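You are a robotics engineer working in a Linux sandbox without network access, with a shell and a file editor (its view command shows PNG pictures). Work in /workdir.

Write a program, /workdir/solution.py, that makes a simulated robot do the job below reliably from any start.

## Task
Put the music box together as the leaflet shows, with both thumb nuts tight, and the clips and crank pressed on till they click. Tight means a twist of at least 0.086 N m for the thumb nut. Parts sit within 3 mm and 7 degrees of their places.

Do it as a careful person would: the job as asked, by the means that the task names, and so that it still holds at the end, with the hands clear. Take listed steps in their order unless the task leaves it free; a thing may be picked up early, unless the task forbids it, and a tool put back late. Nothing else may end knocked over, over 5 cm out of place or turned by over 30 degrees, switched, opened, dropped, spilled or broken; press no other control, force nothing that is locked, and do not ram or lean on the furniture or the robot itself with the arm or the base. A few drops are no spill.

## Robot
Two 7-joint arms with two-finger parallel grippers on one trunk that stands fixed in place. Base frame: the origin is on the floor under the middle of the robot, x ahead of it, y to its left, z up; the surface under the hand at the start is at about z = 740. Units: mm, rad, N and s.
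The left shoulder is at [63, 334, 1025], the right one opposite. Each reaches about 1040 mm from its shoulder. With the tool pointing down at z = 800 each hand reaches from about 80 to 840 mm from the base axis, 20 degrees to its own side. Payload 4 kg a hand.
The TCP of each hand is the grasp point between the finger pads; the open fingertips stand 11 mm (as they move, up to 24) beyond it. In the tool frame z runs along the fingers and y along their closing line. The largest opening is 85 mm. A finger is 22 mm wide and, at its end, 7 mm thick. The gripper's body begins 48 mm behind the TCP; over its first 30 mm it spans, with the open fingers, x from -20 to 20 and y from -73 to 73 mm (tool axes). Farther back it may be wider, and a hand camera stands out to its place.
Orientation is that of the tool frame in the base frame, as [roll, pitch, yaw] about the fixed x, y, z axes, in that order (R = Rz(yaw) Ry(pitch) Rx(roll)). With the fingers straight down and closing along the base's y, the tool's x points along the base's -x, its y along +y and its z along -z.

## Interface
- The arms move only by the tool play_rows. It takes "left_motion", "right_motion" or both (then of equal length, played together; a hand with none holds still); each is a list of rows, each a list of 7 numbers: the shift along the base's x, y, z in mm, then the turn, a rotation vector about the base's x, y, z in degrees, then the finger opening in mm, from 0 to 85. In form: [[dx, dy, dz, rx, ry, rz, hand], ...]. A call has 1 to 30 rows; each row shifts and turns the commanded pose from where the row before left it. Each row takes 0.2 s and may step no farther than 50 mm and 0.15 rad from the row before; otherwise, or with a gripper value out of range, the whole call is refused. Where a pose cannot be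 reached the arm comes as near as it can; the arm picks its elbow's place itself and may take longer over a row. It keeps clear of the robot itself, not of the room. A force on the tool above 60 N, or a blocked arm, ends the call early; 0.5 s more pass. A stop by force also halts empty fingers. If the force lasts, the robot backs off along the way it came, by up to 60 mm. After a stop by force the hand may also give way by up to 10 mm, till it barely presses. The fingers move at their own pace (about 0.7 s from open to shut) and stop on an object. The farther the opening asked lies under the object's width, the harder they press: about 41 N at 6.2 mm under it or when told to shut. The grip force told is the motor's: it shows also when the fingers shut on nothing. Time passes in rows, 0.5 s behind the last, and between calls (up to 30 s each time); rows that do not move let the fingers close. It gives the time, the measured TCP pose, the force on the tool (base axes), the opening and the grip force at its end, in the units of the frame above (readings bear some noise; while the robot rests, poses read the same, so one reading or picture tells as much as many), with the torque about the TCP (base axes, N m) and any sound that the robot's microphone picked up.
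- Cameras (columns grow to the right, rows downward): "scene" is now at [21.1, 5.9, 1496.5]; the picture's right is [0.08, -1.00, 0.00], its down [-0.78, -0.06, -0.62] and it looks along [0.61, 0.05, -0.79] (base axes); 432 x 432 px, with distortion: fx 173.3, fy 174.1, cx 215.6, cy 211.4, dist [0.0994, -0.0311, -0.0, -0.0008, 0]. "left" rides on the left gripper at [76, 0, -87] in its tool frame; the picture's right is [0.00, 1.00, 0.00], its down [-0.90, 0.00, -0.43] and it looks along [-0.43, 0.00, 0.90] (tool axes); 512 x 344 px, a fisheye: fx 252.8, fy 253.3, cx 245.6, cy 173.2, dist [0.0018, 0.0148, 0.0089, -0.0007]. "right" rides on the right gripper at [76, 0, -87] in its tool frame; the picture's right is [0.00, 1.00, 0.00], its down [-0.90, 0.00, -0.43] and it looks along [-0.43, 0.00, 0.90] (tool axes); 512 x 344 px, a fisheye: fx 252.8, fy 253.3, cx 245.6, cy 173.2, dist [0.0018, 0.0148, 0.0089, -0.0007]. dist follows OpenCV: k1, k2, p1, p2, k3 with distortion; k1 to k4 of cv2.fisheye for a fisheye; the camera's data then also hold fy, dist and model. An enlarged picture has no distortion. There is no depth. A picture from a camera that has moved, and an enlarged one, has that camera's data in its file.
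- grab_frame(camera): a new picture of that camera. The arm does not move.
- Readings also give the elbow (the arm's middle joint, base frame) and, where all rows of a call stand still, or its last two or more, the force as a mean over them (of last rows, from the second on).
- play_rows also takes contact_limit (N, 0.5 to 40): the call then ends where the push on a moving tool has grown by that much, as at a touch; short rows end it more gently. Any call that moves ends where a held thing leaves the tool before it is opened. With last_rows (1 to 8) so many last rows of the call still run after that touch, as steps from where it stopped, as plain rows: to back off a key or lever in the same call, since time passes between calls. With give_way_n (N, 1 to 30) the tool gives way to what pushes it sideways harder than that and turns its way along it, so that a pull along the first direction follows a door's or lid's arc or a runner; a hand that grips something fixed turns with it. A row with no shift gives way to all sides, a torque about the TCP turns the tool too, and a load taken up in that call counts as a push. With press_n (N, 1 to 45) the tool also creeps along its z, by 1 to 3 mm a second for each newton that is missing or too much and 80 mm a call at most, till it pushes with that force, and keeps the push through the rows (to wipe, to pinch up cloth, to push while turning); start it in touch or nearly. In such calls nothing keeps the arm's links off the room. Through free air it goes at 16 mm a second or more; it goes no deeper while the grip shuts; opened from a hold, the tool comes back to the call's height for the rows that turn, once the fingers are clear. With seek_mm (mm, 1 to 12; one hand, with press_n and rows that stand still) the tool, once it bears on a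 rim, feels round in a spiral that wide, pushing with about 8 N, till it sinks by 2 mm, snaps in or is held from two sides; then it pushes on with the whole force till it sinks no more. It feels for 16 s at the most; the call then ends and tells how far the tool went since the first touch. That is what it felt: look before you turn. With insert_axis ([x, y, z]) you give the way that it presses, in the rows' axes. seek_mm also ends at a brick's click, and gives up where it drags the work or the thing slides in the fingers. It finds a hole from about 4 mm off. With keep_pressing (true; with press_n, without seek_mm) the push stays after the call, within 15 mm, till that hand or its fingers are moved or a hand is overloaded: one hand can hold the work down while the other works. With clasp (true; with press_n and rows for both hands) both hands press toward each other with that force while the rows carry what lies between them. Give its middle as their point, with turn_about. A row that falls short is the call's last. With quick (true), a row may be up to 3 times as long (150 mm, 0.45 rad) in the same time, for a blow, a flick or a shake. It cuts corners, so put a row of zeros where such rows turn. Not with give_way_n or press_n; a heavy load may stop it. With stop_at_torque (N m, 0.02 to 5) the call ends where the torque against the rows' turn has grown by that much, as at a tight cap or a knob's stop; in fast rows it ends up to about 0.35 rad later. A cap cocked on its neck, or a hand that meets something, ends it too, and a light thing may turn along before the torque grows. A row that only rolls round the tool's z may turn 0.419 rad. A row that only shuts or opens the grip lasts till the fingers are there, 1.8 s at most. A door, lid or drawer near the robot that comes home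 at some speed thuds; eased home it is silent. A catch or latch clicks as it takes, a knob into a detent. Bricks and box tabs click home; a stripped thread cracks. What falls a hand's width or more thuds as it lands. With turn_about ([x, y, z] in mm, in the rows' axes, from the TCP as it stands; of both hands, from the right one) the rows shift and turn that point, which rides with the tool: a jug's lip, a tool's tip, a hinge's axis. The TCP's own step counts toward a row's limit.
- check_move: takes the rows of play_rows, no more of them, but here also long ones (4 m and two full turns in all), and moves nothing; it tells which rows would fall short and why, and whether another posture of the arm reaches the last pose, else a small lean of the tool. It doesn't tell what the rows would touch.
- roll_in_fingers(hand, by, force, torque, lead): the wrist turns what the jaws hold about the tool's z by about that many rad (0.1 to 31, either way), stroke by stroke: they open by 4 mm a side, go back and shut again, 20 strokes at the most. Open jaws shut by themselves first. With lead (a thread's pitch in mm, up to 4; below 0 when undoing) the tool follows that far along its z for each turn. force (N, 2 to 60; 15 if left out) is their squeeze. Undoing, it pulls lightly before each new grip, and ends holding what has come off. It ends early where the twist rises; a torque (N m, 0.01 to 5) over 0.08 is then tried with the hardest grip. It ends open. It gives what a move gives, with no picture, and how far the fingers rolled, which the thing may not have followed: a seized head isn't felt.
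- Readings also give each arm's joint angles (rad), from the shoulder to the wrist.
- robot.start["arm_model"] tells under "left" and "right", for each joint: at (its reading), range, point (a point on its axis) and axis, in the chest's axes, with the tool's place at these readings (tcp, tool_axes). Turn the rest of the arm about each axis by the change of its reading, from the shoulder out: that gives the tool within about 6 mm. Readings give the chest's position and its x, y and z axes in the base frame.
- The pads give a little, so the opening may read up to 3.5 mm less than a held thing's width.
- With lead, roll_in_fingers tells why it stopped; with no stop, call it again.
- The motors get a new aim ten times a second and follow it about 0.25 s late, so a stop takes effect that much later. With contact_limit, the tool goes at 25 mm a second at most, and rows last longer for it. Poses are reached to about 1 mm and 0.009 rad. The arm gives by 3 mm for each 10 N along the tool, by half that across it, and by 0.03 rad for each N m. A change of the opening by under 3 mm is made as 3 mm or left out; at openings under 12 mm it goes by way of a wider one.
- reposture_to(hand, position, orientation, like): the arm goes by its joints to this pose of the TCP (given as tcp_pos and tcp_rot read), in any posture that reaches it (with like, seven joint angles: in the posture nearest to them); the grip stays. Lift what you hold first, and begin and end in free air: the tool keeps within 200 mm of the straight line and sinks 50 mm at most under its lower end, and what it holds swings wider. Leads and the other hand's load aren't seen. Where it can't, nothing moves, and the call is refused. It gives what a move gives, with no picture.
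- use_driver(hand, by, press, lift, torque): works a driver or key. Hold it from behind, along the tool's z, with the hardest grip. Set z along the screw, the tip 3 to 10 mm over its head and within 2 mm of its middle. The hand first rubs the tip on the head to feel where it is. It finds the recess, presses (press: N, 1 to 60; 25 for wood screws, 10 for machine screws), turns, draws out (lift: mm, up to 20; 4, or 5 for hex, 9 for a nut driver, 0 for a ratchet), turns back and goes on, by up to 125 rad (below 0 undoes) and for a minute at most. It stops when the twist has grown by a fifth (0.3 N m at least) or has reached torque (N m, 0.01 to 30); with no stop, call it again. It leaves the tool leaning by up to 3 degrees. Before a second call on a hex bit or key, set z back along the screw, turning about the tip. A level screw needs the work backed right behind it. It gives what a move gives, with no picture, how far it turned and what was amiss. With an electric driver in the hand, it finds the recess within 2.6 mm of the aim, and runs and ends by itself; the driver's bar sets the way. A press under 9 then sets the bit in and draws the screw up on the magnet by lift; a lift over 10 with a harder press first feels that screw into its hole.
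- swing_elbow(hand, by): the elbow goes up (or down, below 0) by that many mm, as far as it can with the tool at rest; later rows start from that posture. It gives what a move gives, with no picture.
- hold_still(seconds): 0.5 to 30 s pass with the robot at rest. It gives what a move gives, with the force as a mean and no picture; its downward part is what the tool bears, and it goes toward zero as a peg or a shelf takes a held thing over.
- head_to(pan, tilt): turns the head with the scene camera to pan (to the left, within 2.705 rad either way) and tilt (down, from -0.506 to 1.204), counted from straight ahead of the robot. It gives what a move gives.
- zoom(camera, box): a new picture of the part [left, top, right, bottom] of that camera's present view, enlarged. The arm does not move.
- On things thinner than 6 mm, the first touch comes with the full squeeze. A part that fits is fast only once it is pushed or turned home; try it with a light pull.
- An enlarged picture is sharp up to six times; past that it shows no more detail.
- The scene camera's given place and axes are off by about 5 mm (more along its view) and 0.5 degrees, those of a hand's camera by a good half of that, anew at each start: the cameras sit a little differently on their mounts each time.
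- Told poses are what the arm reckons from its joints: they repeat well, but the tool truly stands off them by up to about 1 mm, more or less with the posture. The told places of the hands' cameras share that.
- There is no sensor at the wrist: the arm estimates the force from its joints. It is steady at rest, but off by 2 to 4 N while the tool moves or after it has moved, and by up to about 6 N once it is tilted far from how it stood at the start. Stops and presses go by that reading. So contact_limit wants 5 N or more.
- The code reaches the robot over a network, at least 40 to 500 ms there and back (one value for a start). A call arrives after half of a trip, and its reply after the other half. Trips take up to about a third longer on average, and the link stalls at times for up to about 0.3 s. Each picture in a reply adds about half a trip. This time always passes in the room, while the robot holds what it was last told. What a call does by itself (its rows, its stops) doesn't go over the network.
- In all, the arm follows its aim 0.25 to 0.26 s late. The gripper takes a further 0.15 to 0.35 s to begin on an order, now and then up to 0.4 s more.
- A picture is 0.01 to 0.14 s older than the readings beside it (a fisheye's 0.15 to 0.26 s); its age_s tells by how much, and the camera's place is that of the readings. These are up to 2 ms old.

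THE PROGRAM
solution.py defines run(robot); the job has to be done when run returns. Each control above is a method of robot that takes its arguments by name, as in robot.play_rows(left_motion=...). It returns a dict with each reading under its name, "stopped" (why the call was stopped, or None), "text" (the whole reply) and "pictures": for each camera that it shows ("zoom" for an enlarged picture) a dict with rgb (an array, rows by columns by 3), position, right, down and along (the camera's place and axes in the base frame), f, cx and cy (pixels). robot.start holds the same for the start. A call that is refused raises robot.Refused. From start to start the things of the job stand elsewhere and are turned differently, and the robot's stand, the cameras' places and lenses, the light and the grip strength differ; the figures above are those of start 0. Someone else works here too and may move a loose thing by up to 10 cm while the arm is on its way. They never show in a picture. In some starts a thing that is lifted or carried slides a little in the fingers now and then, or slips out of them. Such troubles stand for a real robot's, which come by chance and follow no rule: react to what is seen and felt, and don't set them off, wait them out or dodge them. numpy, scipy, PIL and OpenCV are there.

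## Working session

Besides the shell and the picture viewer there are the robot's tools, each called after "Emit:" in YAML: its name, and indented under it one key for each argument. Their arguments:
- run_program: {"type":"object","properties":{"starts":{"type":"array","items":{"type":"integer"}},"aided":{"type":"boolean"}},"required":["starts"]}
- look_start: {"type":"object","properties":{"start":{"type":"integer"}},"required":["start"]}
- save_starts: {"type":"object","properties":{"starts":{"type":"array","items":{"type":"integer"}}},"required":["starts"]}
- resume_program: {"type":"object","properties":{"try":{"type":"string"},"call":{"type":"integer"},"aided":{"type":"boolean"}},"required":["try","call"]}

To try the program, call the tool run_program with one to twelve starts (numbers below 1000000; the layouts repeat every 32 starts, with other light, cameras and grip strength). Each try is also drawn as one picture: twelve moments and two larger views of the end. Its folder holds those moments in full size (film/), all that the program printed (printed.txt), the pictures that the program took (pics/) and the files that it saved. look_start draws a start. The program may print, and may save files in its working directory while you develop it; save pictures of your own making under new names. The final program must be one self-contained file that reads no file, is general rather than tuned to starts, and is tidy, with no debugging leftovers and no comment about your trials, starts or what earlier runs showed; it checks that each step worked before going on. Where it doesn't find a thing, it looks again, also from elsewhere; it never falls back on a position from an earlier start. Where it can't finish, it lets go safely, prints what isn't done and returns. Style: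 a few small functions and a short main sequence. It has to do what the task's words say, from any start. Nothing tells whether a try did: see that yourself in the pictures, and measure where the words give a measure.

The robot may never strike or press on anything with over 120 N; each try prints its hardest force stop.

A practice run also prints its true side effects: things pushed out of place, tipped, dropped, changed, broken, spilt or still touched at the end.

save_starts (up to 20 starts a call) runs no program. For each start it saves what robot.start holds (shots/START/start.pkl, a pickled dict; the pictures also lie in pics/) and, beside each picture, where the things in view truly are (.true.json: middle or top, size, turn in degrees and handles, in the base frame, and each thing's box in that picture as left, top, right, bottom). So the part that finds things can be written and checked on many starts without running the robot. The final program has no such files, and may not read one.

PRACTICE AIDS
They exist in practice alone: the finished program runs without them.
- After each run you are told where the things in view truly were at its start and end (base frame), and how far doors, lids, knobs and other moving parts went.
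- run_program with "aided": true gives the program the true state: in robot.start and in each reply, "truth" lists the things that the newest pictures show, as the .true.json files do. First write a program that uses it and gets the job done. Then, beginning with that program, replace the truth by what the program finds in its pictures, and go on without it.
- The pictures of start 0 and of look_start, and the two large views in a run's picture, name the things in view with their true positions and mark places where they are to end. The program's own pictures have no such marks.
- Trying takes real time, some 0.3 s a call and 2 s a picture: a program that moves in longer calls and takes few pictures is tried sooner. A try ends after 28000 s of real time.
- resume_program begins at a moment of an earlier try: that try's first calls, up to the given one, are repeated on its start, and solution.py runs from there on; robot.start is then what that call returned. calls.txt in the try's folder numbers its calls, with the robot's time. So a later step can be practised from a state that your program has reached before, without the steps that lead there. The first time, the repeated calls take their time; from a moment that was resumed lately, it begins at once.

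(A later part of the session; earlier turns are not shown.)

```bash
cd /workdir && ls && wc -l src/*.py && cat src/10_geometry.py src/20_parts.py
```

```text
base0.py
build.py
cal0.pkl
data
dbg.py
dd.py
dev.py
dv.py
ed.py
fixdata.py
gt.py
keep
lg.sh
m_all.py
m_case.py
m_cov.py
m_cov2.py
m_cyl.py
m_f.py
m_fing.py
m_fix.py
m_g.py
m_parts.py
m_parts2.py
m_plan.py
m_scenes.py
m_t.py
mont.py
pics
runs
shots
solution.py
src
start0
t.py
t2.py
tab.py
v
x1.py
x2.py
x_collect.py
  325 src/10_geometry.py
  136 src/20_parts.py
  258 src/30_vision.py
  158 src/40_arms.py
  176 src/50_planning.py
  161 src/60_bench.py
  267 src/70_skills.py
 1481 total
"""Puts the music box together as its leaflet shows.

Every part is described as a few solids. Poses come from fitting these solids to enlarged camera pictures;
grasps are planned so that the hand is clear both where a part lies and where it goes. Lengths are in mm.
"""
import copy
import itertools
from contextlib import contextmanager, nullcontext
from dataclasses import dataclass
from functools import cache, cached_property

import cv2
import numpy as np
from scipy.spatial.transform import Rotation

# ---------------------------------------------------------------- poses (4 x 4 matrices)

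O = np.zeros(3)
X, Y, Z = AXES = np.eye(3)
RANDOM = np.random.default_rng(0)
inv = np.linalg.inv


def norm(v):
    return np.linalg.norm(v, axis=-1)


def unit(v):
    return v / np.maximum(norm(v), 1e-9)[..., None]


def dot(a, b):
    return (a * b).sum(-1)


def frame(place=O, axes=AXES):
    pose = np.zeros((*np.broadcast_shapes(np.shape(place)[:-1], np.shape(axes)[:-2]), 4, 4))
    pose[..., :3, :3], pose[..., :3, 3], pose[..., 3, 3] = axes, place, 1
    return pose


def turn(axis, degrees):
    return frame(axes=Rotation.from_rotvec(unit(np.asarray(axis, float)) * np.radians(degrees)[..., None]).as_matrix())


def apply(pose, points):
    """Points moved by a pose, or by each of many poses."""
    if np.ndim(points) == 1:
        return pose[..., :3, :3] @ points + pose[..., :3, 3]
    return points @ pose[..., :3, :3].swapaxes(-1, -2) + pose[..., None, :3, 3]


def rotvec(pose):
    return Rotation.from_matrix(pose[..., :3, :3]).as_rotvec()


def between(a, b):
    """The angle between two directions, in degrees."""
    return np.degrees(np.arccos(np.clip(dot(unit(a), unit(b)), -1, 1)))


def angle_about(axis, a, b):
    return np.arctan2(dot(axis, np.cross(a, b)), dot(a, b))


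def tipping(a, b):
    """The shortest turn that takes direction a to direction b."""
    axis = np.cross(a, b)
    return turn(axis if norm(axis) > 1e-6 else np.cross(a, AXES[np.argmin(np.abs(a))]), between(a, b))


def nudged(pose, twist, about):
    """The pose, turned about a point by twist[:3] (rad) and shifted by twist[3:]."""
    return frame(about + twist[..., 3:], Rotation.from_rotvec(twist[..., :3]).as_matrix()) @ frame(-about) @ pose


def twist_between(a, b, about):
    """The twist with which nudged(a, twist, about) is b."""
    change = b @ inv(a)
    return np.r_[rotvec(change), apply(change, about) - about]


def apart(a, b):
    """By how many degrees two poses are turned against each other."""
    return np.degrees(np.arccos(np.clip(((a * b)[..., :3, :3].sum((-1, -2)) - 1) / 2, -1, 1)))


def raised(pose, height):
    return frame(np.multiply.outer(height, Z)) @ pose


def levelled(pose):
    """The pose, stood upright on the plane z = 0."""
    return frame(pose[:3, 3] * (1, 1, 0), (tipping(pose[:3, 2], Z) @ pose)[:3, :3])


def beyond(value, easy, limit):
    """A cost that is 0 up to an easy value, grows to 1 at a limit and is endless past it."""
    share = np.maximum((value - easy) / (limit - easy), 0)
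    return np.where(share > 1, np.inf, share ** 2)


def spread(low, high, step):
    """The middles of equal pieces, about one step long, between two values."""
    count = max(1, round(abs(high - low) / step))
    return low + (high - low) * (np.arange(count) + 0.5) / count


def directions(count):
    """Directions spread evenly over the sphere."""
    height, angle = spread(-1, 1, 2 / count), np.pi * (3 - 5 ** 0.5) * np.arange(count)
    return np.c_[np.sqrt(1 - height ** 2)[:, None] * np.c_[np.cos(angle), np.sin(angle)], height]


def drawn(weights, count):
    """Indices drawn evenly by weight."""
    return np.searchsorted(np.cumsum(weights), spread(0, 1, 1 / count) * np.sum(weights))


# ---------------------------------------------------------------- solids

SIGHTS = directions(160)
SAMPLES = 48
COLOURS = {  # least and most brightness, red over green and green over blue: logarithms, counted from the mat's
    'mat': ((-9, -0.1, -0.1), (0.4, 0.07, 0.11)), 'pine': ((-0.9, 0.2, 0.4), (9, 0.42, 0.7)),
    'black': ((-9, 0.03, 0.11), (-0.1, 0.28, 0.38)), 'steel': ((-0.1, 0.03, 0.11), (9, 0.22, 0.4)),
    'brass': ((-9, 0.1, 0.7), (9, 0.48, 9)), 'copper': ((-9, 0.46, 0.45), (9, 0.9, 9)),
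    'walnut': ((-9, 0.3, 0.25), (0.4, 0.55, 0.55)), 'red': ((-9, 0.62, 0), (9, 9, 0.45))}


@dataclass
class Box:
    """A box between two corners, with rounded edges (one radius, or one for each axis)."""
    low: tuple
    high: tuple
    colour: str
    fillet: object = 0.0

    def edges(self, step):
        """Yields point, tangent, the normals of the two faces that meet there, and the radius of the rounding."""
        ends, fillet = np.array([self.low, self.high], float), self.fillet * np.ones(3)
        for (a, b, c), i, j in itertools.product(((0, 1, 2), (1, 2, 0), (2, 0, 1)), (0, 1), (0, 1)):
            low, high = ends[:, a] + max(fillet[b], fillet[c]) * np.array([1, -1])
            for along in spread(low, high, step) if high > low + 1 else ():
                point = along * AXES[a] + ends[i, b] * AXES[b] + ends[j, c] * AXES[c]
                yield point, AXES[a], (2 * i - 1) * AXES[b], (2 * j - 1) * AXES[c], fillet[a]

    def skin(self, step):
        """Yields point and normal all over the surface."""
        ends = np.array([self.low, self.high], float)
        for (a, b, c), i in itertools.product(((0, 1, 2), (1, 2, 0), (2, 0, 1)), (0, 1)):
            for u, v in itertools.product(spread(*ends[:, b], step), spread(*ends[:, c], step)):
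                yield ends[i, a] * AXES[a] + u * AXES[b] + v * AXES[c], (2 * i - 1) * AXES[a]


@dataclass
class Lathe:
    """A turned solid along one of the axes; its profile lists (height, radius)."""
    origin: tuple
    axis: int
    profile: list
    colour: str

    def ring(self, height, radius, step):
        along, u, v = np.roll(AXES, -self.axis, 0)
        for angle in spread(0, 2 * np.pi, min(step / radius, 0.5)):
            out = np.cos(angle) * u + np.sin(angle) * v
            yield self.origin + height * along + radius * out, along, out

    def outline(self):
        corners = np.array([(self.profile[0][0], 0), *self.profile, (self.profile[-1][0], 0)], float)
        return corners, unit(np.diff(corners, axis=0)[:, ::-1] * (-1, 1))

    def edges(self, step):
        corners, normals = self.outline()
        for (height, radius), first, second in zip(corners[1:], normals, normals[1:]):
            for point, along, out in self.ring(height, radius, step):
                yield point, np.cross(along, out), first @ (along, out), second @ (along, out), 0.0
        for (low, radius), (high, other) in zip(corners, corners[1:]):
            if high - low > max(2, 4 * abs(radius - other)):
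                for height, side in itertools.product(spread(low, high, step * 0.6), (1, -1)):
                    here = np.interp(height, (low, high), (radius, other))
                    yield self.origin + height * AXES[self.axis], side * AXES[self.axis], 0 * X, 0 * X, here

    def skin(self, step):
        corners, normals = self.outline()
        for a, b, normal in zip(corners, corners[1:], normals):
            for share in spread(0, 1, step / norm(b - a)) if norm(b - a) > step / 3 else ():
                for point, along, out in self.ring(*(a + share * (b - a)), step):
                    yield point, normal @ (along, out)


@dataclass
class Hole:
    """The mouth of a round hole in a face."""
    origin: tuple
    normal: np.ndarray
    radius: float
    colour: str = ''

    def edges(self, step):
        for point, along, out in Lathe(self.origin, np.argmax(np.abs(self.normal)), [], '').ring(0, self.radius, step / 2):
            yield point, np.cross(along, out), self.normal, self.normal, 0.0


@dataclass
class Panel:
    """A rectangle that shows on a face."""
    low: tuple
    high: tuple
    normal: np.ndarray
    colour: str = ''

    def edges(self, step):
        for point, tangent, first, second, _ in Box(self.low, self.high, '').edges(step):
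            if dot(first + second, self.normal) > 0:
                yield point, tangent, self.normal, self.normal, 0.0


class Shape:
    """Solids that make one thing, with points along its edges and over its surface; edges under faint count little."""

    def __init__(self, solids, step=None, faint=0.02):
        self.solids, self.faint, self.aspects = solids, faint, {}
        filled = [s for s in solids if s.colour]
        self.boxes = np.array([(s.low, s.high) for s in filled if isinstance(s, Box)], float).reshape(-1, 2, 3)
        self.rods = np.array([(*s.origin, *AXES[s.axis], a[0], b[0], min(a[1], b[1])) for s in filled if isinstance(s, Lathe)
                              for a, b in zip(s.profile, s.profile[1:]) if b[0] > a[0]], float).reshape(-1, 9)
        if step:
            self.sample_edges(step)
            self.sample_skin(filled, step * 1.3)

    def sample_edges(self, step):
        edges = [np.array(column, float) for column in zip(*(e for s in self.solids for e in s.edges(step)))]
        point, _, first, second, radius = edges
        over_first, over_second, over_both = (self.contains(point + 0.2 * (a * first + b * second))
                                              for a, b in ((1, -1), (-1, 1), (1, 1)))
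        flat = dot(first, second) > 0.99
        inner = over_both & (over_first != over_second)
        keep = (norm(first) == 0) | flat | inner | ~(over_first | over_second | over_both)
        first[inner & over_first] *= -1
        second[inner & over_second] *= -1
        radius[inner] = 0
        self.edges = [column[keep] for column in (*edges, flat)]

    def sample_skin(self, filled, step):
        point, normal, colour = map(np.array, zip(*((p, n, s.colour) for s in filled for p, n in s.skin(step))))
        keep = ~self.contains(point + 0.2 * normal)
        for hole in (s for s in self.solids if isinstance(s, Hole)):
            keep &= norm(point - hole.origin) > hole.radius + 0.5
        self.cloud = np.vstack([point[keep], self.edges[0][norm(self.edges[2]) > 0]])
        keep &= colour != 'glass'
        self.skin = point[keep], normal[keep], np.array([list(COLOURS).index(name) for name in colour[keep]])
        self.middle = (self.cloud.min(0) + self.cloud.max(0)) / 2
        self.radius = norm(self.cloud - self.middle).max()

    @cached_property
    def opaque(self):
        return Shape([solid for solid in self.solids if solid.colour != 'glass'])

    def distance(self, points):
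        """How far points are outside the solids (below 0: inside)."""
        points = points[..., None, :]
        out = np.maximum(self.boxes[:, 0] - points, points - self.boxes[:, 1])
        offset = points - self.rods[:, :3]
        along = dot(offset, self.rods[:, 3:6])
        across = norm(offset - along[..., None] * self.rods[:, 3:6]) - self.rods[:, 8]
        to_rods = np.maximum(across, np.maximum(self.rods[:, 6] - along, along - self.rods[:, 7]))
        return np.concatenate([norm(np.maximum(out, 0)) + np.minimum(out.max(-1), 0), to_rods], -1).min(-1)

    def contains(self, points):
        return self.distance(points) < 0

    def hides(self, points, eye, margin=0.0):
        """Which points the solids, grown by a margin, hide from an eye."""
        start = points[:, None]
        ray = eye - start + 1e-7
        a, b = (self.boxes[:, 0] - margin - start) / ray, (self.boxes[:, 1] + margin - start) / ray
        hidden = (np.maximum(np.minimum(a, b).max(-1), 0) < np.minimum(np.maximum(a, b).min(-1), 1)).any(1)
        if len(self.rods):
            offset, axis = start - self.rods[:, :3], self.rods[:, 3:6]
            at, rate = dot(offset, axis), dot(ray, axis)
            a, b = (self.rods[:, 6] - margin - at) / rate, (self.rods[:, 7] + margin - at) / rate
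            square = dot(ray, ray) - rate ** 2 + 1e-9
            middle = (at * rate - dot(offset, ray)) / square
            half = np.sqrt(np.maximum(middle ** 2 - (dot(offset, offset) - at ** 2 - (self.rods[:, 8] + margin) ** 2) / square, 0))
            hidden |= (np.maximum(np.maximum(np.minimum(a, b), middle - half), 0) < np.minimum(np.maximum(a, b), middle + half)).any(1)
        return hidden

    def outline(self, eye, most=None):
        """Points, tangents and weights of the edges that an eye sees."""
        point, tangent, first, second, radius, flat = self.edges
        sight = unit(eye - point)
        facing_first, facing_second = dot(first, sight), dot(second, sight)
        smooth = norm(first) == 0
        rim = smooth | (facing_first * facing_second < 0)
        chosen = np.flatnonzero(rim | (np.minimum(facing_first, facing_second) > 0.15))
        if most:
            chosen = chosen[::len(chosen) // most + 1]
        point, tangent, first, second, radius, flat, sight, smooth, rim = (c[chosen] for c in (*self.edges, sight, smooth, rim))
        both = first + second
        out = unit(np.cross(tangent, sight))
        out = np.where(rim[:, None], out * np.where(smooth | (dot(out, both) > 0), 1, -1)[:, None], unit(both))
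        probe = point + np.where(smooth[:, None], (radius[:, None] + 0.15) * out, 0.15 * both)
        seen = ~self.hides(probe, eye)
        weight = np.where(rim | flat, 1.0, np.where(dot(first, second) > 0.5, 0.2, 0.35))
        return (point + radius[:, None] * (out - both))[seen], tangent[seen], weight[seen]

    def aspect(self, index):
        """What shows from one of the sights: points on edges, a step along them, beside the shape, on it; its colours."""
        if index not in self.aspects:
            sight = SIGHTS[index]
            eye = self.middle + 600 * sight
            points, tangents, weights = self.outline(eye, 400)
            across = np.cross(tangents, sight)
            edges = drawn(weights * norm(across), SAMPLES)
            beside = np.vstack([points + side * (2 + self.radius / 25) * unit(across) for side in (1, -1)])
            beside = beside[drawn(~self.hides(beside + 0.5 * (beside - eye), eye, 1.5), SAMPLES)]
            skin, normals, colours = (column[::len(column) // 900 + 1] for column in self.skin)
            facing = np.maximum(normals @ sight, 0) * ~self.hides(skin + 0.2 * normals, eye)
            shown = drawn(facing / np.sqrt(np.bincount(colours, facing)[colours] + 1), SAMPLES)
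            self.aspects[index] = np.vstack([points[edges], points[edges] + tangents[edges], beside, skin[shown]]), colours[shown]
        return self.aspects[index]


# ---------------------------------------------------------------- the kit (x to the back, y to the left, z up)

MAT_Z = 748
POSTS = (18, 50), (18, -62)
STUDS = (-34, 16), (-34, -32)
BUSH = -26, 69
SLOT = 18, -87.5, 18


def rod(origin, axis, low, high, radius, colour, bevel=0.0):
    ends = [(low, radius - bevel), (low + bevel, radius), (high - bevel, radius), (high, radius - bevel)]
    return Lathe(origin, axis, ends if bevel else ends[1:3], colour)


def mirrored(low, high, axis, *rest):
    """A box and its mirror image."""
    flip = 1 - 2 * AXES[axis]
    return [Box(low, high, *rest), Box(np.minimum(flip * low, flip * high), np.maximum(flip * low, flip * high), *rest)]


def spins(count):
    return turn(Z, np.arange(count) * 360 / count)


def flipped(turns):
    return np.concatenate([turns, turn(X, 180) @ turns])


@dataclass(eq=False)
class Kind:
    """One kind of part."""
    name: str
    shape: Shape
    colour: str             # the colour that it is spotted by
    twins: np.ndarray       # turns about its origin that make no difference
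    rests: list             # its directions that may point up when it is set down
    ups: list               # others that may when it is found
    pinches: list           # the ways to take it: middle, closing lines, width
    axis: np.ndarray = None  # what it is round about

    def like(self, pose, other):
        """Of the poses that look the same as one, that which is turned most like another."""
        pose = (pose @ self.twins)[np.argmin(apart(pose @ self.twins, other))]
        if self.axis is None:
            return pose
        return frame(pose[:3, 3], (tipping(other[:3, :3] @ self.axis, pose[:3, :3] @ self.axis) @ other)[:3, :3])


CASE = Shape([
    Box((-68, -105, 3), (68, 105, 39), 'walnut', 3), Box((-49.9, -85, 37), (49.9, 85, 45.9), 'steel', 0.8),
    Panel((-68, -27.6, 8.4), (-68, 27.6, 32), -X), Panel((-68.3, -94.3, 14.5), (-68.3, -38, 27.3), -X),
    Lathe((*BUSH, 0), 2, [(45.9, 7.85), (62, 7)], 'steel'), Hole((*BUSH, 62), Z, 2.55),
    *(Lathe((*stud, 0), 2, [(45.9, 2.87), (81.2, 2.87), (82, 2.1)], 'steel') for stud in STUDS),
    *(Box((x + a, y - 3.9, 45.9), (x + b, y + 3.9, top), 'steel', 0.5)
      for x, y in POSTS for a, b, top in ((-13, -3.3, 76), (-3.3, 3.3, 67), (3.3, 12.8, 76)))], 3)
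BOARD = Shape([
    Box((-205, -420, -8), (115, 420, -0.3), 'pine', 2), Box((-199, -414, -1), (109, 414, 0), 'mat'),
    Box((-155, -205, 0), (-125, -175, 14), 'pine'), rod((-125, -275, 0), 2, 0, 10, 2.8, 'pine'),
    Box((-137, -375, 0), (-87, -335, 3), 'pine'), *(Box((-157, y, 0), (-108, y + 8, 8), 'pine') for y in (194, 218)),
    *(Box((x, y, 0), (x + 11, y + 8, 28), 'pine') for x in (40, 59) for y in (270, 382))], 5)
LEAFLET = Shape([Box((0, -210.5, 0), (2, 210.5, 301), 'steel')], 5)
CYLINDER = Kind('pin cylinder', Shape([
    rod(O, 1, -119, 64, 2.8, 'steel'), rod(O, 1, -51.4, 51.4, 5.1, 'steel'),
    rod(O, 1, -42.2, 38, 15.2, 'brass'), rod(O, 1, 38, 43, 17.5, 'brass')], 2.5),
    'brass', turn(Y, np.arange(0, 360, 30)), [Z], [], [((0, y, 0), [X], 30.4) for y in (0, -15, 15)], Y)
CLIP = Kind('bearing clip', Shape([
    Box((-16.7, -6, 7.5), (16.7, 6, 17), 'black', 1), *mirrored((13.2, -6, 0), (16.7, 6, 9), 0, 'black', 0.8)], 1.2),
    'black', spins(2), [Y, Z, -Z, X], [],
    [((0, 0, 9), [X], 33.4), ((3, 0, 11), [Y, -Y], 12), ((0, 0, 12.25), [Z, -Z], 9.5), ((12, 0, 8.5), [Z, -Z], 17)])
FLYWHEEL = Kind('flywheel', Shape([
    Lathe(O, 2, [(0, 1.7), (0.6, 2.35), (24, 2.35)], 'steel'), rod(O, 2, 24, 36, 11, 'red', 1), rod(O, 2, 36, 38, 3, 'red')], 1.2),
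    'red', spins(24), [unit(X + 0.37 * Z)], [Z, X, -Z], [((0, 0, 30), [Y], 22)], Z)
BLOCK = Kind('comb block', Shape([
    Box((-11, -35, -10), (11, 35, 10), 'copper', 0.6), *(Hole(y * Y + 10 * side, side, 3.6) for y in (-24, 24) for side in (Z, -Z))], 2),
    'copper', flipped(spins(2)), [Z], [X, Y], [(O, [X], 22), (15 * Y, [X], 22), (O, [Y], 70)])
COMB = Kind('steel comb', Shape([
    Box((-11, -35, 0), (10.8, 35, 6), 'steel', 0.5), Box((10.8, -33.7, 3.2), (33.3, 33.7, 5), 'steel'),
    *(Hole((0, y, z), side, 3.6) for y in (-24, 24) for z, side in ((0, -Z), (6, Z)))], 2),
    'steel', spins(1), [Z, X], [-Z], [((0, 0, 3), [Y, -Y], 70)])
NUT = Kind('thumb nut', Shape([rod(O, 2, -7.5, 7.5, 11.05, 'brass', 1.55), *(Hole(7.5 * side, side, 3.35) for side in (Z, -Z))], 1.2),
           'brass', flipped(spins(24)), [Z], [X, unit(Z + 0.6 * X)], [(O, [Y], 22)], Z)
DRAWER = Kind('trinket drawer', Shape([
    Box((0, -27, 0), (66, 27, 3), 'pine', 1), *mirrored((0, 24, 3), (66, 27, 22), 1, 'pine', 1),
    *(Box((x, -24, 3), (x + 3, 24, 22), 'pine', 1) for x in (0, 63)), Box((-6.2, -31, -2), (0, 31, 26.3), 'copper', 2),
    Lathe((0, 0, 12), 0, [(-18.2, 4.4), (-16.8, 5.9), (-14.2, 5.9), (-12.2, 3), (-6, 3)], 'brass')], 2.5, faint=0.012),
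    'copper', spins(1), [Z, -X], [-Z, Y, -Y], [((x, 0, 11), [Y, -Y], 54) for x in (16, 28, 45)])
CRANK = Kind('crank', Shape([
    rod(O, 2, 0, 17.2, 7.95, 'brass'), Hole(O, -Z, 3.3), Box((0, -4.8, 12.7), (30, 4.8, 16.6), 'brass', 0.6),
    Lathe((26, 0, 0), 2, [(16.6, 4), (19.8, 6.4), (36, 6.4), (39.2, 4)], 'black')], 1.2),
    'brass', spins(1), [unit(Z - 0.57 * X), Y, -Y], [unit(X + 0.2 * Z), -unit(X + 0.1 * Z), -unit(Z - 0.9 * X), Z],
    [((0, 0, 5), spins(24)[:, :3, 0], 16), ((26, 0, 28), spins(24)[:, :3, 0], 12.8), ((0, 0, 8.6), [Z, -Z], 17.2)])
COVER = Kind('clear cover', Shape([
    Box((-53.8, -88.8, 0), (53.8, 88.8, 61.5), 'glass'),
    Lathe(O, 2, [(61.5, 8.5), (63.5, 5.4), (69.8, 5.4), (72.8, 8.8), (80.4, 8.8), (82, 7.3)], 'brass')], 2.5, faint=0.008),
    'brass', spins(1), [Z], [], [((0, 0, 76.5), spins(24)[:, :3, 0], 17.6)])


# ---------------------------------------------------------------- the gripper (tool axes)

OPEN = 85.0


def tip_of(gap):
    """How far the fingertips stand beyond the TCP."""
    return np.sqrt(57.15 ** 2 - (gap / 2 - 5.2) ** 2) - 32.3


def pads(gap):
    half, tip = gap / 2, tip_of(gap)
    return Shape([*mirrored((-10.85, half, tip - 37.2), (10.85, half + 6.7, tip - 12), 1, 'black'),
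                  *mirrored((-10.85, half, tip - 17), (10.85, half + 6.7, tip), 1, 'black', (0, 4.5, 0))], 1)


def fingers(gap, tip):
    """The pads, and the links behind them."""
    half = gap / 2
    sizes = ((11, 0, 7.5, 38, 0), (7.5, 7, 11, 20, 5), (7.5, 7, 15, 45, 20), (15, 1, 22, 55, 38), (15, 1, 34, 65, 44),
             (20, 0, max(34, 52 - half), 80, 56), (20, 0, max(34, 68 - half), 120, 72))
    return [box for x, inner, outer, back, front in sizes
            for box in mirrored((-x, half + inner, tip - back), (x, half + outer, tip - front), 1, 'black')]


@cache
def hand_points(width, play):
    """Points on the fingers' ends, their links and the rest of the hand, when it is open round a width by some play a side."""
    solids = fingers(min(width + 2 * play, OPEN), tip_of(width))
    ends = Shape(solids[:4], 4).edges[0]
    return ends[ends[:, 2] > tip_of(width) - 30], Shape(solids[4:10], 9).edges[0], Shape(solids[10:] + BODY, 16).cloud


BODY = [Box((-20, -42, -100), (20, 42, -48), 'black'), Box((-56, -20, -122), (-20, 20, -85), 'black'),
        Box((38, -15, -130), (103, 15, -85), 'black'), Box((38, -45, -175), (85, 45, -138), 'black'),
        rod(O, 2, -220, -100, 39, 'black'), rod(O, 2, -330, -220, 58, 'black')]
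HAND = Shape(fingers(50, 20) + BODY, 6)
```

```bash
cd /workdir && cat src/30_vision.py src/40_arms.py
```

```text
# ---------------------------------------------------------------- pictures

def screened(screens, points, eye):
    """Which points are hidden from an eye by any of some (shape, pose, margin)."""
    hidden = np.zeros(len(points), bool)
    for shape, pose, margin in screens:
        hidden |= shape.hides(apply(inv(pose), points), apply(inv(pose), eye), margin)
    return hidden


class View:
    """An enlarged picture with the pose of its camera."""

    def __init__(self, picture):
        axes = Rotation.from_matrix(np.column_stack([picture[k] for k in ('right', 'down', 'along')])).as_matrix()
        self.pose = frame(picture['position'], axes)
        self.f, self.centre = picture['f'], np.array([picture['cx'], picture['cy']])
        self.rgb = np.asarray(picture['rgb'], np.float32)
        self.size = np.array(self.rgb.shape[1::-1])
        self.screens = []
        self.slopes = {}

    @property
    def eye(self):
        return self.pose[:3, 3]

    def project(self, points):
        local = (points - self.eye) @ self.pose[:3, :3]
        return self.centre + self.f * local[..., :2] / np.maximum(local[..., 2:], 1)

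    def rays(self, pixels):
        flat = (np.asarray(pixels) - self.centre) / self.f
        return unit(flat @ self.pose[:3, :2].T + self.pose[:3, 2])

    def at_height(self, pixels, height):
        rays = self.rays(pixels)
        return self.eye + rays * ((height - self.eye[2]) / np.minimum(rays[..., 2:], -1e-3))

    def scale(self, point):
        """Pixels to a millimetre at a point."""
        return self.f / max(dot(point - self.eye, self.pose[:3, 2]), 1)

    def shows(self, points):
        """Which points are in the picture and not behind the things listed as its screens."""
        pixels = self.project(points)
        return ((pixels > 3) & (pixels < self.size - 4)).all(-1) & ~screened(self.screens, points, self.eye)

    @cached_property
    def colours(self):
        """For each pixel, one bit for each of the colours that it may be."""
        tones = np.log(cv2.GaussianBlur(self.rgb, (0, 0), 0.7) + 8) @ np.array([[1 / 3, 1, 0], [1 / 3, -1, 1], [1 / 3, 0, -1]])
        usual_mat = np.array([4.35, -0.09, -0.14])
        mat = (np.abs(tones - usual_mat) < (0.7, 0.1, 0.12)).all(-1)
        tones -= np.median(tones[mat], 0) if mat.mean() > 0.02 else usual_mat
        return sum(cv2.inRange(tones, *np.array(ends, float)) & 1 << bit for bit, ends in enumerate(COLOURS.values()))

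    def slope(self, blur):
        """Gradients of brightness and, counting more since shadows leave it alone, of hue."""
        if blur not in self.slopes:
            tones = cv2.GaussianBlur((self.rgb + 20) ** 1.5, (0, 0), blur)
            gain = 0.11 * (blur + 0.5) / cv2.dilate(tones, np.ones((6 * blur + 1,) * 2))
            mix = np.array([[0.33, 1.2, 0.8], [0.34, -1.2, 0.8], [0.33, 0, -1.6]], np.float32)
            self.slopes[blur] = [cv2.Sobel(tones, -1, *order) * gain @ mix for order in ((1, 0), (0, 1))]
        return self.slopes[blur]

    def ridges(self, blur, faint):
        """Edge directions at twice their angle, about 1 long on an edge and fading beside it."""
        if (blur, faint) not in self.slopes:
            across, down = self.slope(1)
            ridges = np.dstack([dot(down, down) - dot(across, across), -2 * dot(across, down)])
            ridges /= cv2.dilate(norm(ridges), np.ones((5, 5)))[..., None] + faint ** 2
            self.slopes[blur, faint] = cv2.GaussianBlur(ridges, (0, 0), blur) * np.hypot(blur / 1.2, 1)
        return self.slopes[blur, faint]

    def nearest_edges(self, pixels, normals, reach, faint):
        """How far along each normal the likeliest edge lies, and how clear it is (0 to 1)."""
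        steps = np.linspace(-reach, reach, 2 * int(min(reach, 14)) + 3)
        where = (pixels[:, None] + steps[:, None] * normals[:, None]).astype(np.float32)
        across, down = (cv2.remap(g, where, None, cv2.INTER_LINEAR) for g in self.slope(2 if reach > 14 else 1))
        nx, ny = normals.T[:, :, None, None]
        strength = np.maximum(norm(across * nx + down * ny) - norm(down * nx - across * ny), 0)
        before, here, after = strength[:, :-2], strength[:, 1:-1], strength[:, 2:]
        clear = here ** 2 / (here ** 2 + faint ** 2) * (here >= before) * (here > after)
        best = np.arange(len(pixels)), np.argmax(clear * here ** 0.5 * np.exp(-1.5 * (steps[1:-1] / reach) ** 2), 1)
        lean = (before - after)[best] / np.minimum(2 * (before - 2 * here + after)[best], -1e-9)
        return steps[1:-1][best[1]] + np.clip(lean, -1, 1) * (steps[1] - steps[0]), clear[best]


def behind(views, screens):
    """The same views, with more things known to be in the way."""
    views = [copy.copy(view) for view in views]
    for view in views:
        view.screens = view.screens + screens
    return views


def edge_errors(shape, pose, view, reach):
    """For the edge points in sight: the points, their pixels to a mm of movement, errors in pixels, weights, clarity."""
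    points, tangents, weights = shape.outline(apply(inv(pose), view.eye))
    points, tangents = apply(pose, points), tangents @ pose[:3, :3].T
    shown = view.shows(points)
    if shown.sum() < 3:
        return None
    points, tangents, weights = points[shown], tangents[shown], weights[shown]
    pixels = view.project(points)
    along = view.project(points + 0.1 * tangents) - pixels
    normals = unit(along)[:, ::-1] * (1, -1)
    rates = np.stack([dot(view.project(points + 0.1 * axis) - pixels, normals) * 10 for axis in AXES], 1)
    errors, clear = view.nearest_edges(pixels, normals, reach, shape.faint)
    return points, rates, errors, weights * np.minimum(10 * norm(along) / norm(rates), 1), clear


def fit(shape, pose, views, reaches=(4, 4, 3, 2, 1.5, 1, 1, 0.7, 0.7), doubt=(20, 20, 20, 15, 15, 15), axes=AXES):
    """Moves a pose till the shape's edges lie on those in the pictures; also gives the share of edges that do.

    doubt tells how far off the first pose may be: in degrees about the axes, and in mm along them.
    """
    first, shifts = pose, np.zeros((len(views), 3))
    scaled = np.kron(np.eye(2), axes) / np.r_[np.radians(doubt[:3]), doubt[3:]]
    slack = 0.4 if len(views) > 1 else 0.01
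    for reach in reaches:
        middle = apply(pose, shape.middle)
        normal = np.eye(6 + shifts.size) / slack ** 2
        normal[:6, :6] = scaled @ scaled.T
        pull = normal @ np.r_[twist_between(pose, first, middle), -shifts.ravel()]
        matched, total = 0.0, 1e-9
        for i, view in enumerate(views):
            scale = view.scale(middle)
            pixels = max(reach * scale, 2.5)
            found = edge_errors(shape, frame(shifts[i]) @ pose, view, pixels)
            if found is None:
                continue
            points, rates, errors, weights, clear = found
            rows = np.zeros((len(points), len(pull)))
            rows[:, :3], rows[:, 3:6], rows[:, 6 + 3 * i:9 + 3 * i] = np.cross(points - middle, rates), rates, rates
            trust = weights * clear / (errors ** 2 + (0.3 * pixels) ** 2) / 4
            normal += rows.T @ (rows * trust[:, None])
            pull += rows.T @ (errors * trust)
            matched += np.sum(weights * clear * np.exp(-0.5 * (errors / max(1.0, 0.3 * scale)) ** 2))
            total += weights.sum()
        step = np.linalg.solve(normal, pull)
        pose, shifts = nudged(pose, step[:6], middle), shifts + step[6:].reshape(-1, 3)
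    return pose, matched / total


def likeness(shape, poses, view, blur, colour=None):
    """How well each of many poses explains a picture, from 0 to 1: by its edges and, if one is named, by colour."""
    def at(image, pixels):
        return cv2.remap(image, pixels, None, cv2.INTER_NEAREST)

    sights = np.einsum('nji,nj->ni', poses[:, :3, :3], view.eye - apply(poses, shape.middle))
    used, which = np.unique(np.argmax(sights @ SIGHTS.T, 1), return_inverse=True)
    points, colours = (np.array(column)[which] for column in zip(*map(shape.aspect, used)))
    local = apply((inv(view.pose) @ poses).astype(np.float32), points.astype(np.float32))
    edges, ahead, beside, skin = np.split((local[..., :2] / local[..., 2:] * view.f + view.centre).astype(np.float32), 4, 1)
    dx, dy = np.moveaxis(ahead - edges, -1, 0)
    ridges = at(view.ridges(round(max(blur * view.scale(apply(poses[0], shape.middle)), 1)), shape.faint), edges)
    score = np.clip((ridges[..., 0] * (dx * dx - dy * dy) + ridges[..., 1] * 2 * dx * dy) / (dx * dx + dy * dy + 1e-9), 0, 1)
    if colour:
        spilt = at(view.colours, beside) >> list(COLOURS).index(colour) & 1
        score = 0.55 * score + 0.45 * (at(view.colours, skin) >> colours & 1) - 0.45 * spilt
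    return score.mean(1)


def search(shape, poses, views, steps, blurs, colour=None):
    """Lets the likeliest of many poses climb by ever smaller random steps (degrees and mm); gives those that end best."""
    def rate(poses, blur):
        return sum(likeness(shape, poses, view, blur, colour) for view in views) / len(views)

    poses = poses[np.argsort(-rate(poses, blurs[0]))]
    for stage, blur in enumerate(blurs):
        poses = np.repeat(poses[:int(52 * 0.5 ** stage) + 8], 30, 0)
        twists = RANDOM.normal(size=(len(poses), 6)) * np.r_[np.radians(steps[:3]), steps[3:]] * 0.7 ** stage
        twists[::30] = 0
        poses = nudged(poses, twists, apply(poses, shape.middle))
        scores = rate(poses, blur).reshape(-1, 30)
        order = np.argsort(-scores.max(1))
        poses = poses[30 * order + scores.argmax(1)[order]]
    return poses


def best(finds):
    """The one of some (pose, score) with the highest score."""
    return max(finds, key=lambda find: find[1], default=(None, 0))


def match(shape, pose, views, doubt, colour=None, fine=0.7):
    """Finds a shape near a pose that may be off by so many degrees about, and mm along, the axes."""
    doubt, middle = np.array(doubt, float), apply(pose, shape.middle)
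    usual, blurs = np.r_[np.radians(doubt[:3]), doubt[3:]], np.geomspace(max(doubt[3:].max() / 2.5, fine), fine * 0.7, 6)
    guesses = search(shape, nudged(pose, RANDOM.normal(size=(2500, 6)) * usual, middle), views, doubt / 3, blurs, colour)
    finds = [fit(shape, guess, views, fine * np.array([4, 3, 2, 2, 1.5, 1, 1]), doubt) for guess in (pose, *guesses[:5])]
    return max(finds, key=lambda find: find[1] - 0.005 * norm(twist_between(pose, find[0], middle) / usual) ** 2)


def resting(shape, up):
    """The pose in which a shape lies on the plane z = 0, its middle over the origin, with one of its directions up."""
    pose = tipping(up, Z) @ frame(-shape.middle)
    return frame(-Z * apply(pose, shape.cloud)[:, 2].min()) @ pose


def scattered(shape, up, count=1200):
    """Such poses turned at random, and leaning a little."""
    rest, leans = resting(shape, up), np.c_[RANDOM.normal(size=(count, 2)) * 3 / shape.radius, np.zeros((count, 4))]
    return turn(Z, RANDOM.uniform(0, 360, count)) @ nudged(rest, leans, apply(rest, shape.middle))


def patches(view, colour, area):
    """The pixels of each patch of a colour that shows, unscreened, over a level area between two corners."""
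    mask = cv2.morphologyEx(view.colours >> list(COLOURS).index(colour) & 1, cv2.MORPH_OPEN, np.ones((3, 3)))
    pixels = np.argwhere(mask)[:, ::-1]
    places = view.at_height(pixels, area[0][2] + 10)
    pixels = pixels[view.shows(places) & ((places > area[0]) & (places < area[1]))[:, :2].all(1)]
    labels = cv2.connectedComponents(cv2.dilate(mask, np.ones((3, 3))))[1][pixels[:, 1], pixels[:, 0]]
    return [pixels[labels == label] for label in np.unique(labels)]


def spot(shape, colour, ups, view, area):
    """Yields a pose and a score for each patch of a shape's colour in a picture, and each way that it may lie."""
    tinted = shape.skin[0][shape.skin[2] == list(COLOURS).index(colour)]
    face, step = np.sort(np.ptp(tinted, axis=0))[1:].prod(), max(1.5, shape.radius / 40)
    steps = np.r_[np.array([60, 60, 100]) * step / shape.radius, step, step, 0.3]
    for pixels, up in itertools.product(patches(view, colour, area), ups):
        if 0.06 < len(pixels) / view.scale(view.at_height(pixels.mean(0), area[0][2])) ** 2 / face < 4:
            poses = frame(Z * area[0][2]) @ scattered(shape, up)
            middles, aims = apply(poses, tinted.mean(0)), RANDOM.choice(pixels, (3, len(poses))).mean(0)
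            poses = frame(view.at_height(aims, middles[:, 2:]) - middles) @ poses
            pose = search(shape, poses, [view], steps, step * np.array([1.5, 1.2, 0.9, 0.7]), colour)[0]
            pose, score = fit(shape, pose, [view], step * np.array([2, 2, 1.5, 1, 1]), 5 * steps)
            yield pose, 0.3 * score + 0.7 * likeness(shape, pose[None], view, 0, colour)[0]


def recognise(kind, pose, views):
    """The pose and score of a part that lies near a pose, whichever way it is turned."""
    shape, step = kind.shape, max(1.5, kind.shape.radius / 40)
    steps = np.r_[np.ones(3) * 90 * step / shape.radius, np.ones(3) * step]
    finds = []
    for turns in [scattered(shape, up, 3000) for up in kind.rests + kind.ups] + [frame(axes=Rotation.random(6000, RANDOM).as_matrix())]:
        middles = apply(pose, shape.middle) + RANDOM.normal(size=(len(turns), 3)) * 4
        guesses = search(shape, frame(middles - apply(turns, shape.middle)) @ turns, views, steps,
                         step * np.array([1.6, 1.2, 0.9, 0.6, 0.4]), kind.colour)
        finds += [fit(shape, guess, views, (3, 2, 2, 1.5, 1, 0.7, 0.7)) for guess in guesses[:2]]
    area = apply(pose, shape.middle) * (1, 1, 0) + np.array([(-150, -150, -3), (150, 150, -3)])
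    spotted, _ = best(spot(shape, kind.colour, kind.rests + kind.ups, views[0], area))
    finds += [match(shape, guess, views, np.r_[steps[:3], 4, 4, 6], kind.colour) for guess in (pose, spotted) if guess is not None]
    return best(finds + [match(shape, best(finds)[0], views, steps)])


def slot_right(cover, views):
    """The cover's pose, turned half round if need be: the end wall that shows best has a streak if the slot is in it."""
    pose, view = max(itertools.product(cover @ spins(2), views), key=lambda end: unit(apply(inv(end[0]), end[1].eye) - SLOT)[1])
    strips = SLOT + np.stack(np.meshgrid((-10, -9, -8, -1.5, 0, 1.5, 8, 9, 10), 0, range(-12, 12)), -1).reshape(3, -1, 3)
    rgb = cv2.remap(view.rgb + 8, view.project(apply(pose, strips)).astype(np.float32), None, cv2.INTER_LINEAR)
    before, middle, behind = np.log(rgb[..., 0] / rgb[..., 2])
    streak = np.median([np.median(middle - before), np.median(middle - behind), 0])
    return pose if abs(streak) > 0.015 else pose @ turn(Z, 180)


# ---------------------------------------------------------------- the robot (poses in the kit's frame)

class Trouble(Exception):
    """A step did not work out."""


class Link:
    """The robot, with its latest readings."""

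    def __init__(self, robot):
        self.robot, self.readings, self.clicked = robot, dict(robot.start), False

    def call(self, name, **arguments):
        try:
            reply = getattr(self.robot, name)(**arguments)
        except self.robot.Refused as refusal:
            raise Trouble(f'{name} was refused: {refusal}') from None
        self.readings.update(reply)
        self.clicked |= any(sound in str(reply.get('heard')) for sound in ('snap', 'click'))
        return reply


class Camera:
    def __init__(self, link, name):
        self.link, self.name, self.lens = link, name, link.robot.start['pictures'][name]
        self.base = frame(-MAT_Z * Z)   # where the robot stands, as this camera sees the kit
        self.error = frame()            # how the camera sits off its told place

    def zoom(self, offset, half):
        """An enlarged picture; its offset from the lens's axis and its half width count in focal lengths."""
        half = np.clip(self.lens['f'] * half, 39, 168)
        centre = (self.lens['cx'], self.lens['cy']) + self.lens['f'] * offset
        centre = np.clip(centre, half, self.lens['rgb'].shape[1::-1] - half)
        reply = self.link.call('zoom', camera=self.name, box=np.r_[centre - half, centre + half].round().astype(int).tolist())
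        view = View(reply['pictures']['zoom'])
        view.pose = self.base @ view.pose @ self.error
        return view


class Arm(Camera):
    def __init__(self, link, name):
        super().__init__(link, name)
        model = link.readings['arm_model'][name]
        points, axes = np.array(model['point']), np.array(model['axis'])
        limbs = np.diff([*points[1::2], model['tcp']], axis=0)
        self.shoulder, self.lengths = points[1] + link.readings['chest position'], norm(limbs)
        self.outward, self.signs = int(np.sign(self.shoulder[1])), np.ones(7)
        self.signs[::2] = np.sign(dot(axes[::2], np.array([Z, *limbs])))
        self.mount = inv(self.pose) @ self.base @ View(self.lens).pose
        self.gap = OPEN

    def read(self, name):
        return self.link.readings[f'{self.name}_{name}']

    @property
    def pose(self):
        return self.base @ frame(self.read('tcp_pos'), Rotation.from_euler('xyz', self.read('tcp_rot')).as_matrix())

    @property
    def home(self):
        return self.base @ frame((330, 560 * self.outward, MAT_Z + 290)) @ turn(X, 180)

    def posture(self, tools):
        """Near enough the joint angles for tool poses, with the elbow up; and where the wrist then is."""
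        upper, fore, hand = self.lengths
        tools = inv(self.base) @ tools
        along = tools[..., :3, 2]
        wrist = tools[..., :3, 3] - hand * along - self.shoulder
        span, toward = norm(wrist)[..., None], unit(wrist)
        ahead = np.clip((upper ** 2 - fore ** 2 + span ** 2) / (2 * span * upper), -0.9999, 0.9999)
        first = ahead * toward + np.sqrt(1 - ahead ** 2) * unit(Z - toward[..., 2:] * toward)
        second = unit(wrist - upper * first)
        hinges = np.cross(Z, first), np.cross(first, second), np.cross(second, along)
        joints = [angle_about(Z, Y, hinges[0]), np.radians(between(Z, first)),
                  angle_about(first, *hinges[:2]), np.radians(between(first, second)),
                  angle_about(second, *hinges[1:]), np.radians(between(second, along)),
                  angle_about(along, hinges[2], -tools[..., :3, 1])]
        return np.stack(joints, -1) * self.signs, wrist + self.shoulder

    def strain(self, tools):
        """How awkward tool poses are for this arm; endless where they are out of its reach."""
        joints, wrist = self.posture(tools)
        joints, span, full = np.abs(joints), norm(wrist - self.shoulder), self.lengths[:2].sum()
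        return (2 * beyond(span, full - 70, full - 3) + beyond(span, 360, 275) + beyond(wrist[..., 0], 300, 190)
                + beyond(joints[..., 4], 1.3, 2.5) + beyond(joints[..., 5], 1.6, 1.96) + beyond(joints[..., 5], 0.7, 0.2)
                + beyond(joints[..., 6], 1.8, 2.8) + beyond(-self.outward * wrist[..., 1], 0, 320))

    def rows(self, poses, pace):
        rows, poses = [], inv(self.base) @ np.array(poses)
        for a, b in zip(poses, poses[1:]):
            twist = twist_between(a, b, a[:3, 3])
            count = int(max(norm(twist[3:]) / pace, norm(twist[:3]) / 0.145)) + 1
            rows += [np.r_[twist[3:] / count, np.degrees(twist[:3]) / count, self.gap].tolist()] * count
        return rows

    def play(self, *poses, pace=35, pause=0, **options):
        """Goes through poses in straight lines, at so many mm a row, and then stands for some rows."""
        rows = self.rows([self.pose, *poses], pace) + [[0.0] * 6 + [self.gap]] * pause
        for start in range(0, len(rows), 30):
            reply = self.link.call('play_rows', **{f'{self.name}_motion': rows[start:start + 30]}, **options)
            if reply['stopped']:
                break
        return reply

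    def glide(self, *poses, pace=35):
        """Goes through poses in free air."""
        for way in (poses, poses[-1:]):
            stopped = self.play(*way, pace=pace, pause=1)['stopped']
            if stopped:
                raise Trouble(f'the {self.name} arm was {stopped}')
            if norm((poses[-1] - self.pose)[:3, 3]) < 2.5 and apart(poses[-1], self.pose) < 1.5:
                return
        raise Trouble(f'the {self.name} arm does not get there')

    def feel(self, tool, limit=7):
        """Goes slowly toward a pose till something is in the way; tells by how much it falls short."""
        for _ in range(4):
            before = self.pose
            if not self.play(tool, pace=2.5, pause=1, contact_limit=limit)['stopped'] or norm((before - self.pose)[:3, 3]) < 1.2:
                break
        return norm((tool - self.pose)[:3, 3])

    def press(self, direction, force, **options):
        return self.play(pause=7, press_n=force, insert_axis=(direction @ self.base[:3, :3]).tolist(), **options)

    def raise_elbow(self):
        sag = self.shoulder[2] + self.lengths[0] * np.cos(self.posture(self.pose)[0][1]) - self.read('elbow')[2]
        if sag > 30:
            self.link.call('swing_elbow', hand=self.name, by=float(sag))

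    def set_gap(self, gap):
        self.gap = float(np.clip(gap, 0, OPEN))
        if abs(self.read('finger_gap') - self.gap) > 1:
            self.play(pause=3)

    def go_home(self):
        home = inv(self.base) @ self.home
        self.link.call('reposture_to', hand=self.name, position=home[:3, 3].tolist(), like=self.posture(self.home)[0].tolist(),
                       orientation=Rotation.from_matrix(home[:3, :3]).as_euler('xyz').tolist())

    def picture(self, point, radius):
        """An enlarged picture of a ball of space."""
        sight, gap = apply(inv(self.pose @ self.mount), point), self.read('finger_gap')
        view = self.zoom(np.radians(between(sight, Z)) * unit(sight[:2]), np.arctan(radius / norm(sight)))
        view.tool = view.pose @ inv(self.mount)
        view.screens = [(Shape(fingers(gap, tip_of(gap))), view.tool, 0.7)]
        return view

    def calibrate(self):
        """Finds how the camera truly sits, from where it sees the open fingers."""
        view = self.picture(self.pose[:3, 3], 70)
        view.screens = [(Shape(mirrored((-12, 50, -60), (9, 70, 6), 1, 'black')), view.tool, 0)]
        tool, score = match(pads(self.read('finger_gap')), view.tool, [view], (0.3, 0.3, 0.3, 3.5, 3.5, 3.5), fine=0.5)
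        if score < 0.62:
            raise Trouble(f'the {self.name} camera does not show the fingers clearly')
        self.error, self.mount = self.error @ inv(self.mount) @ inv(tool) @ view.pose, inv(tool) @ view.pose
```

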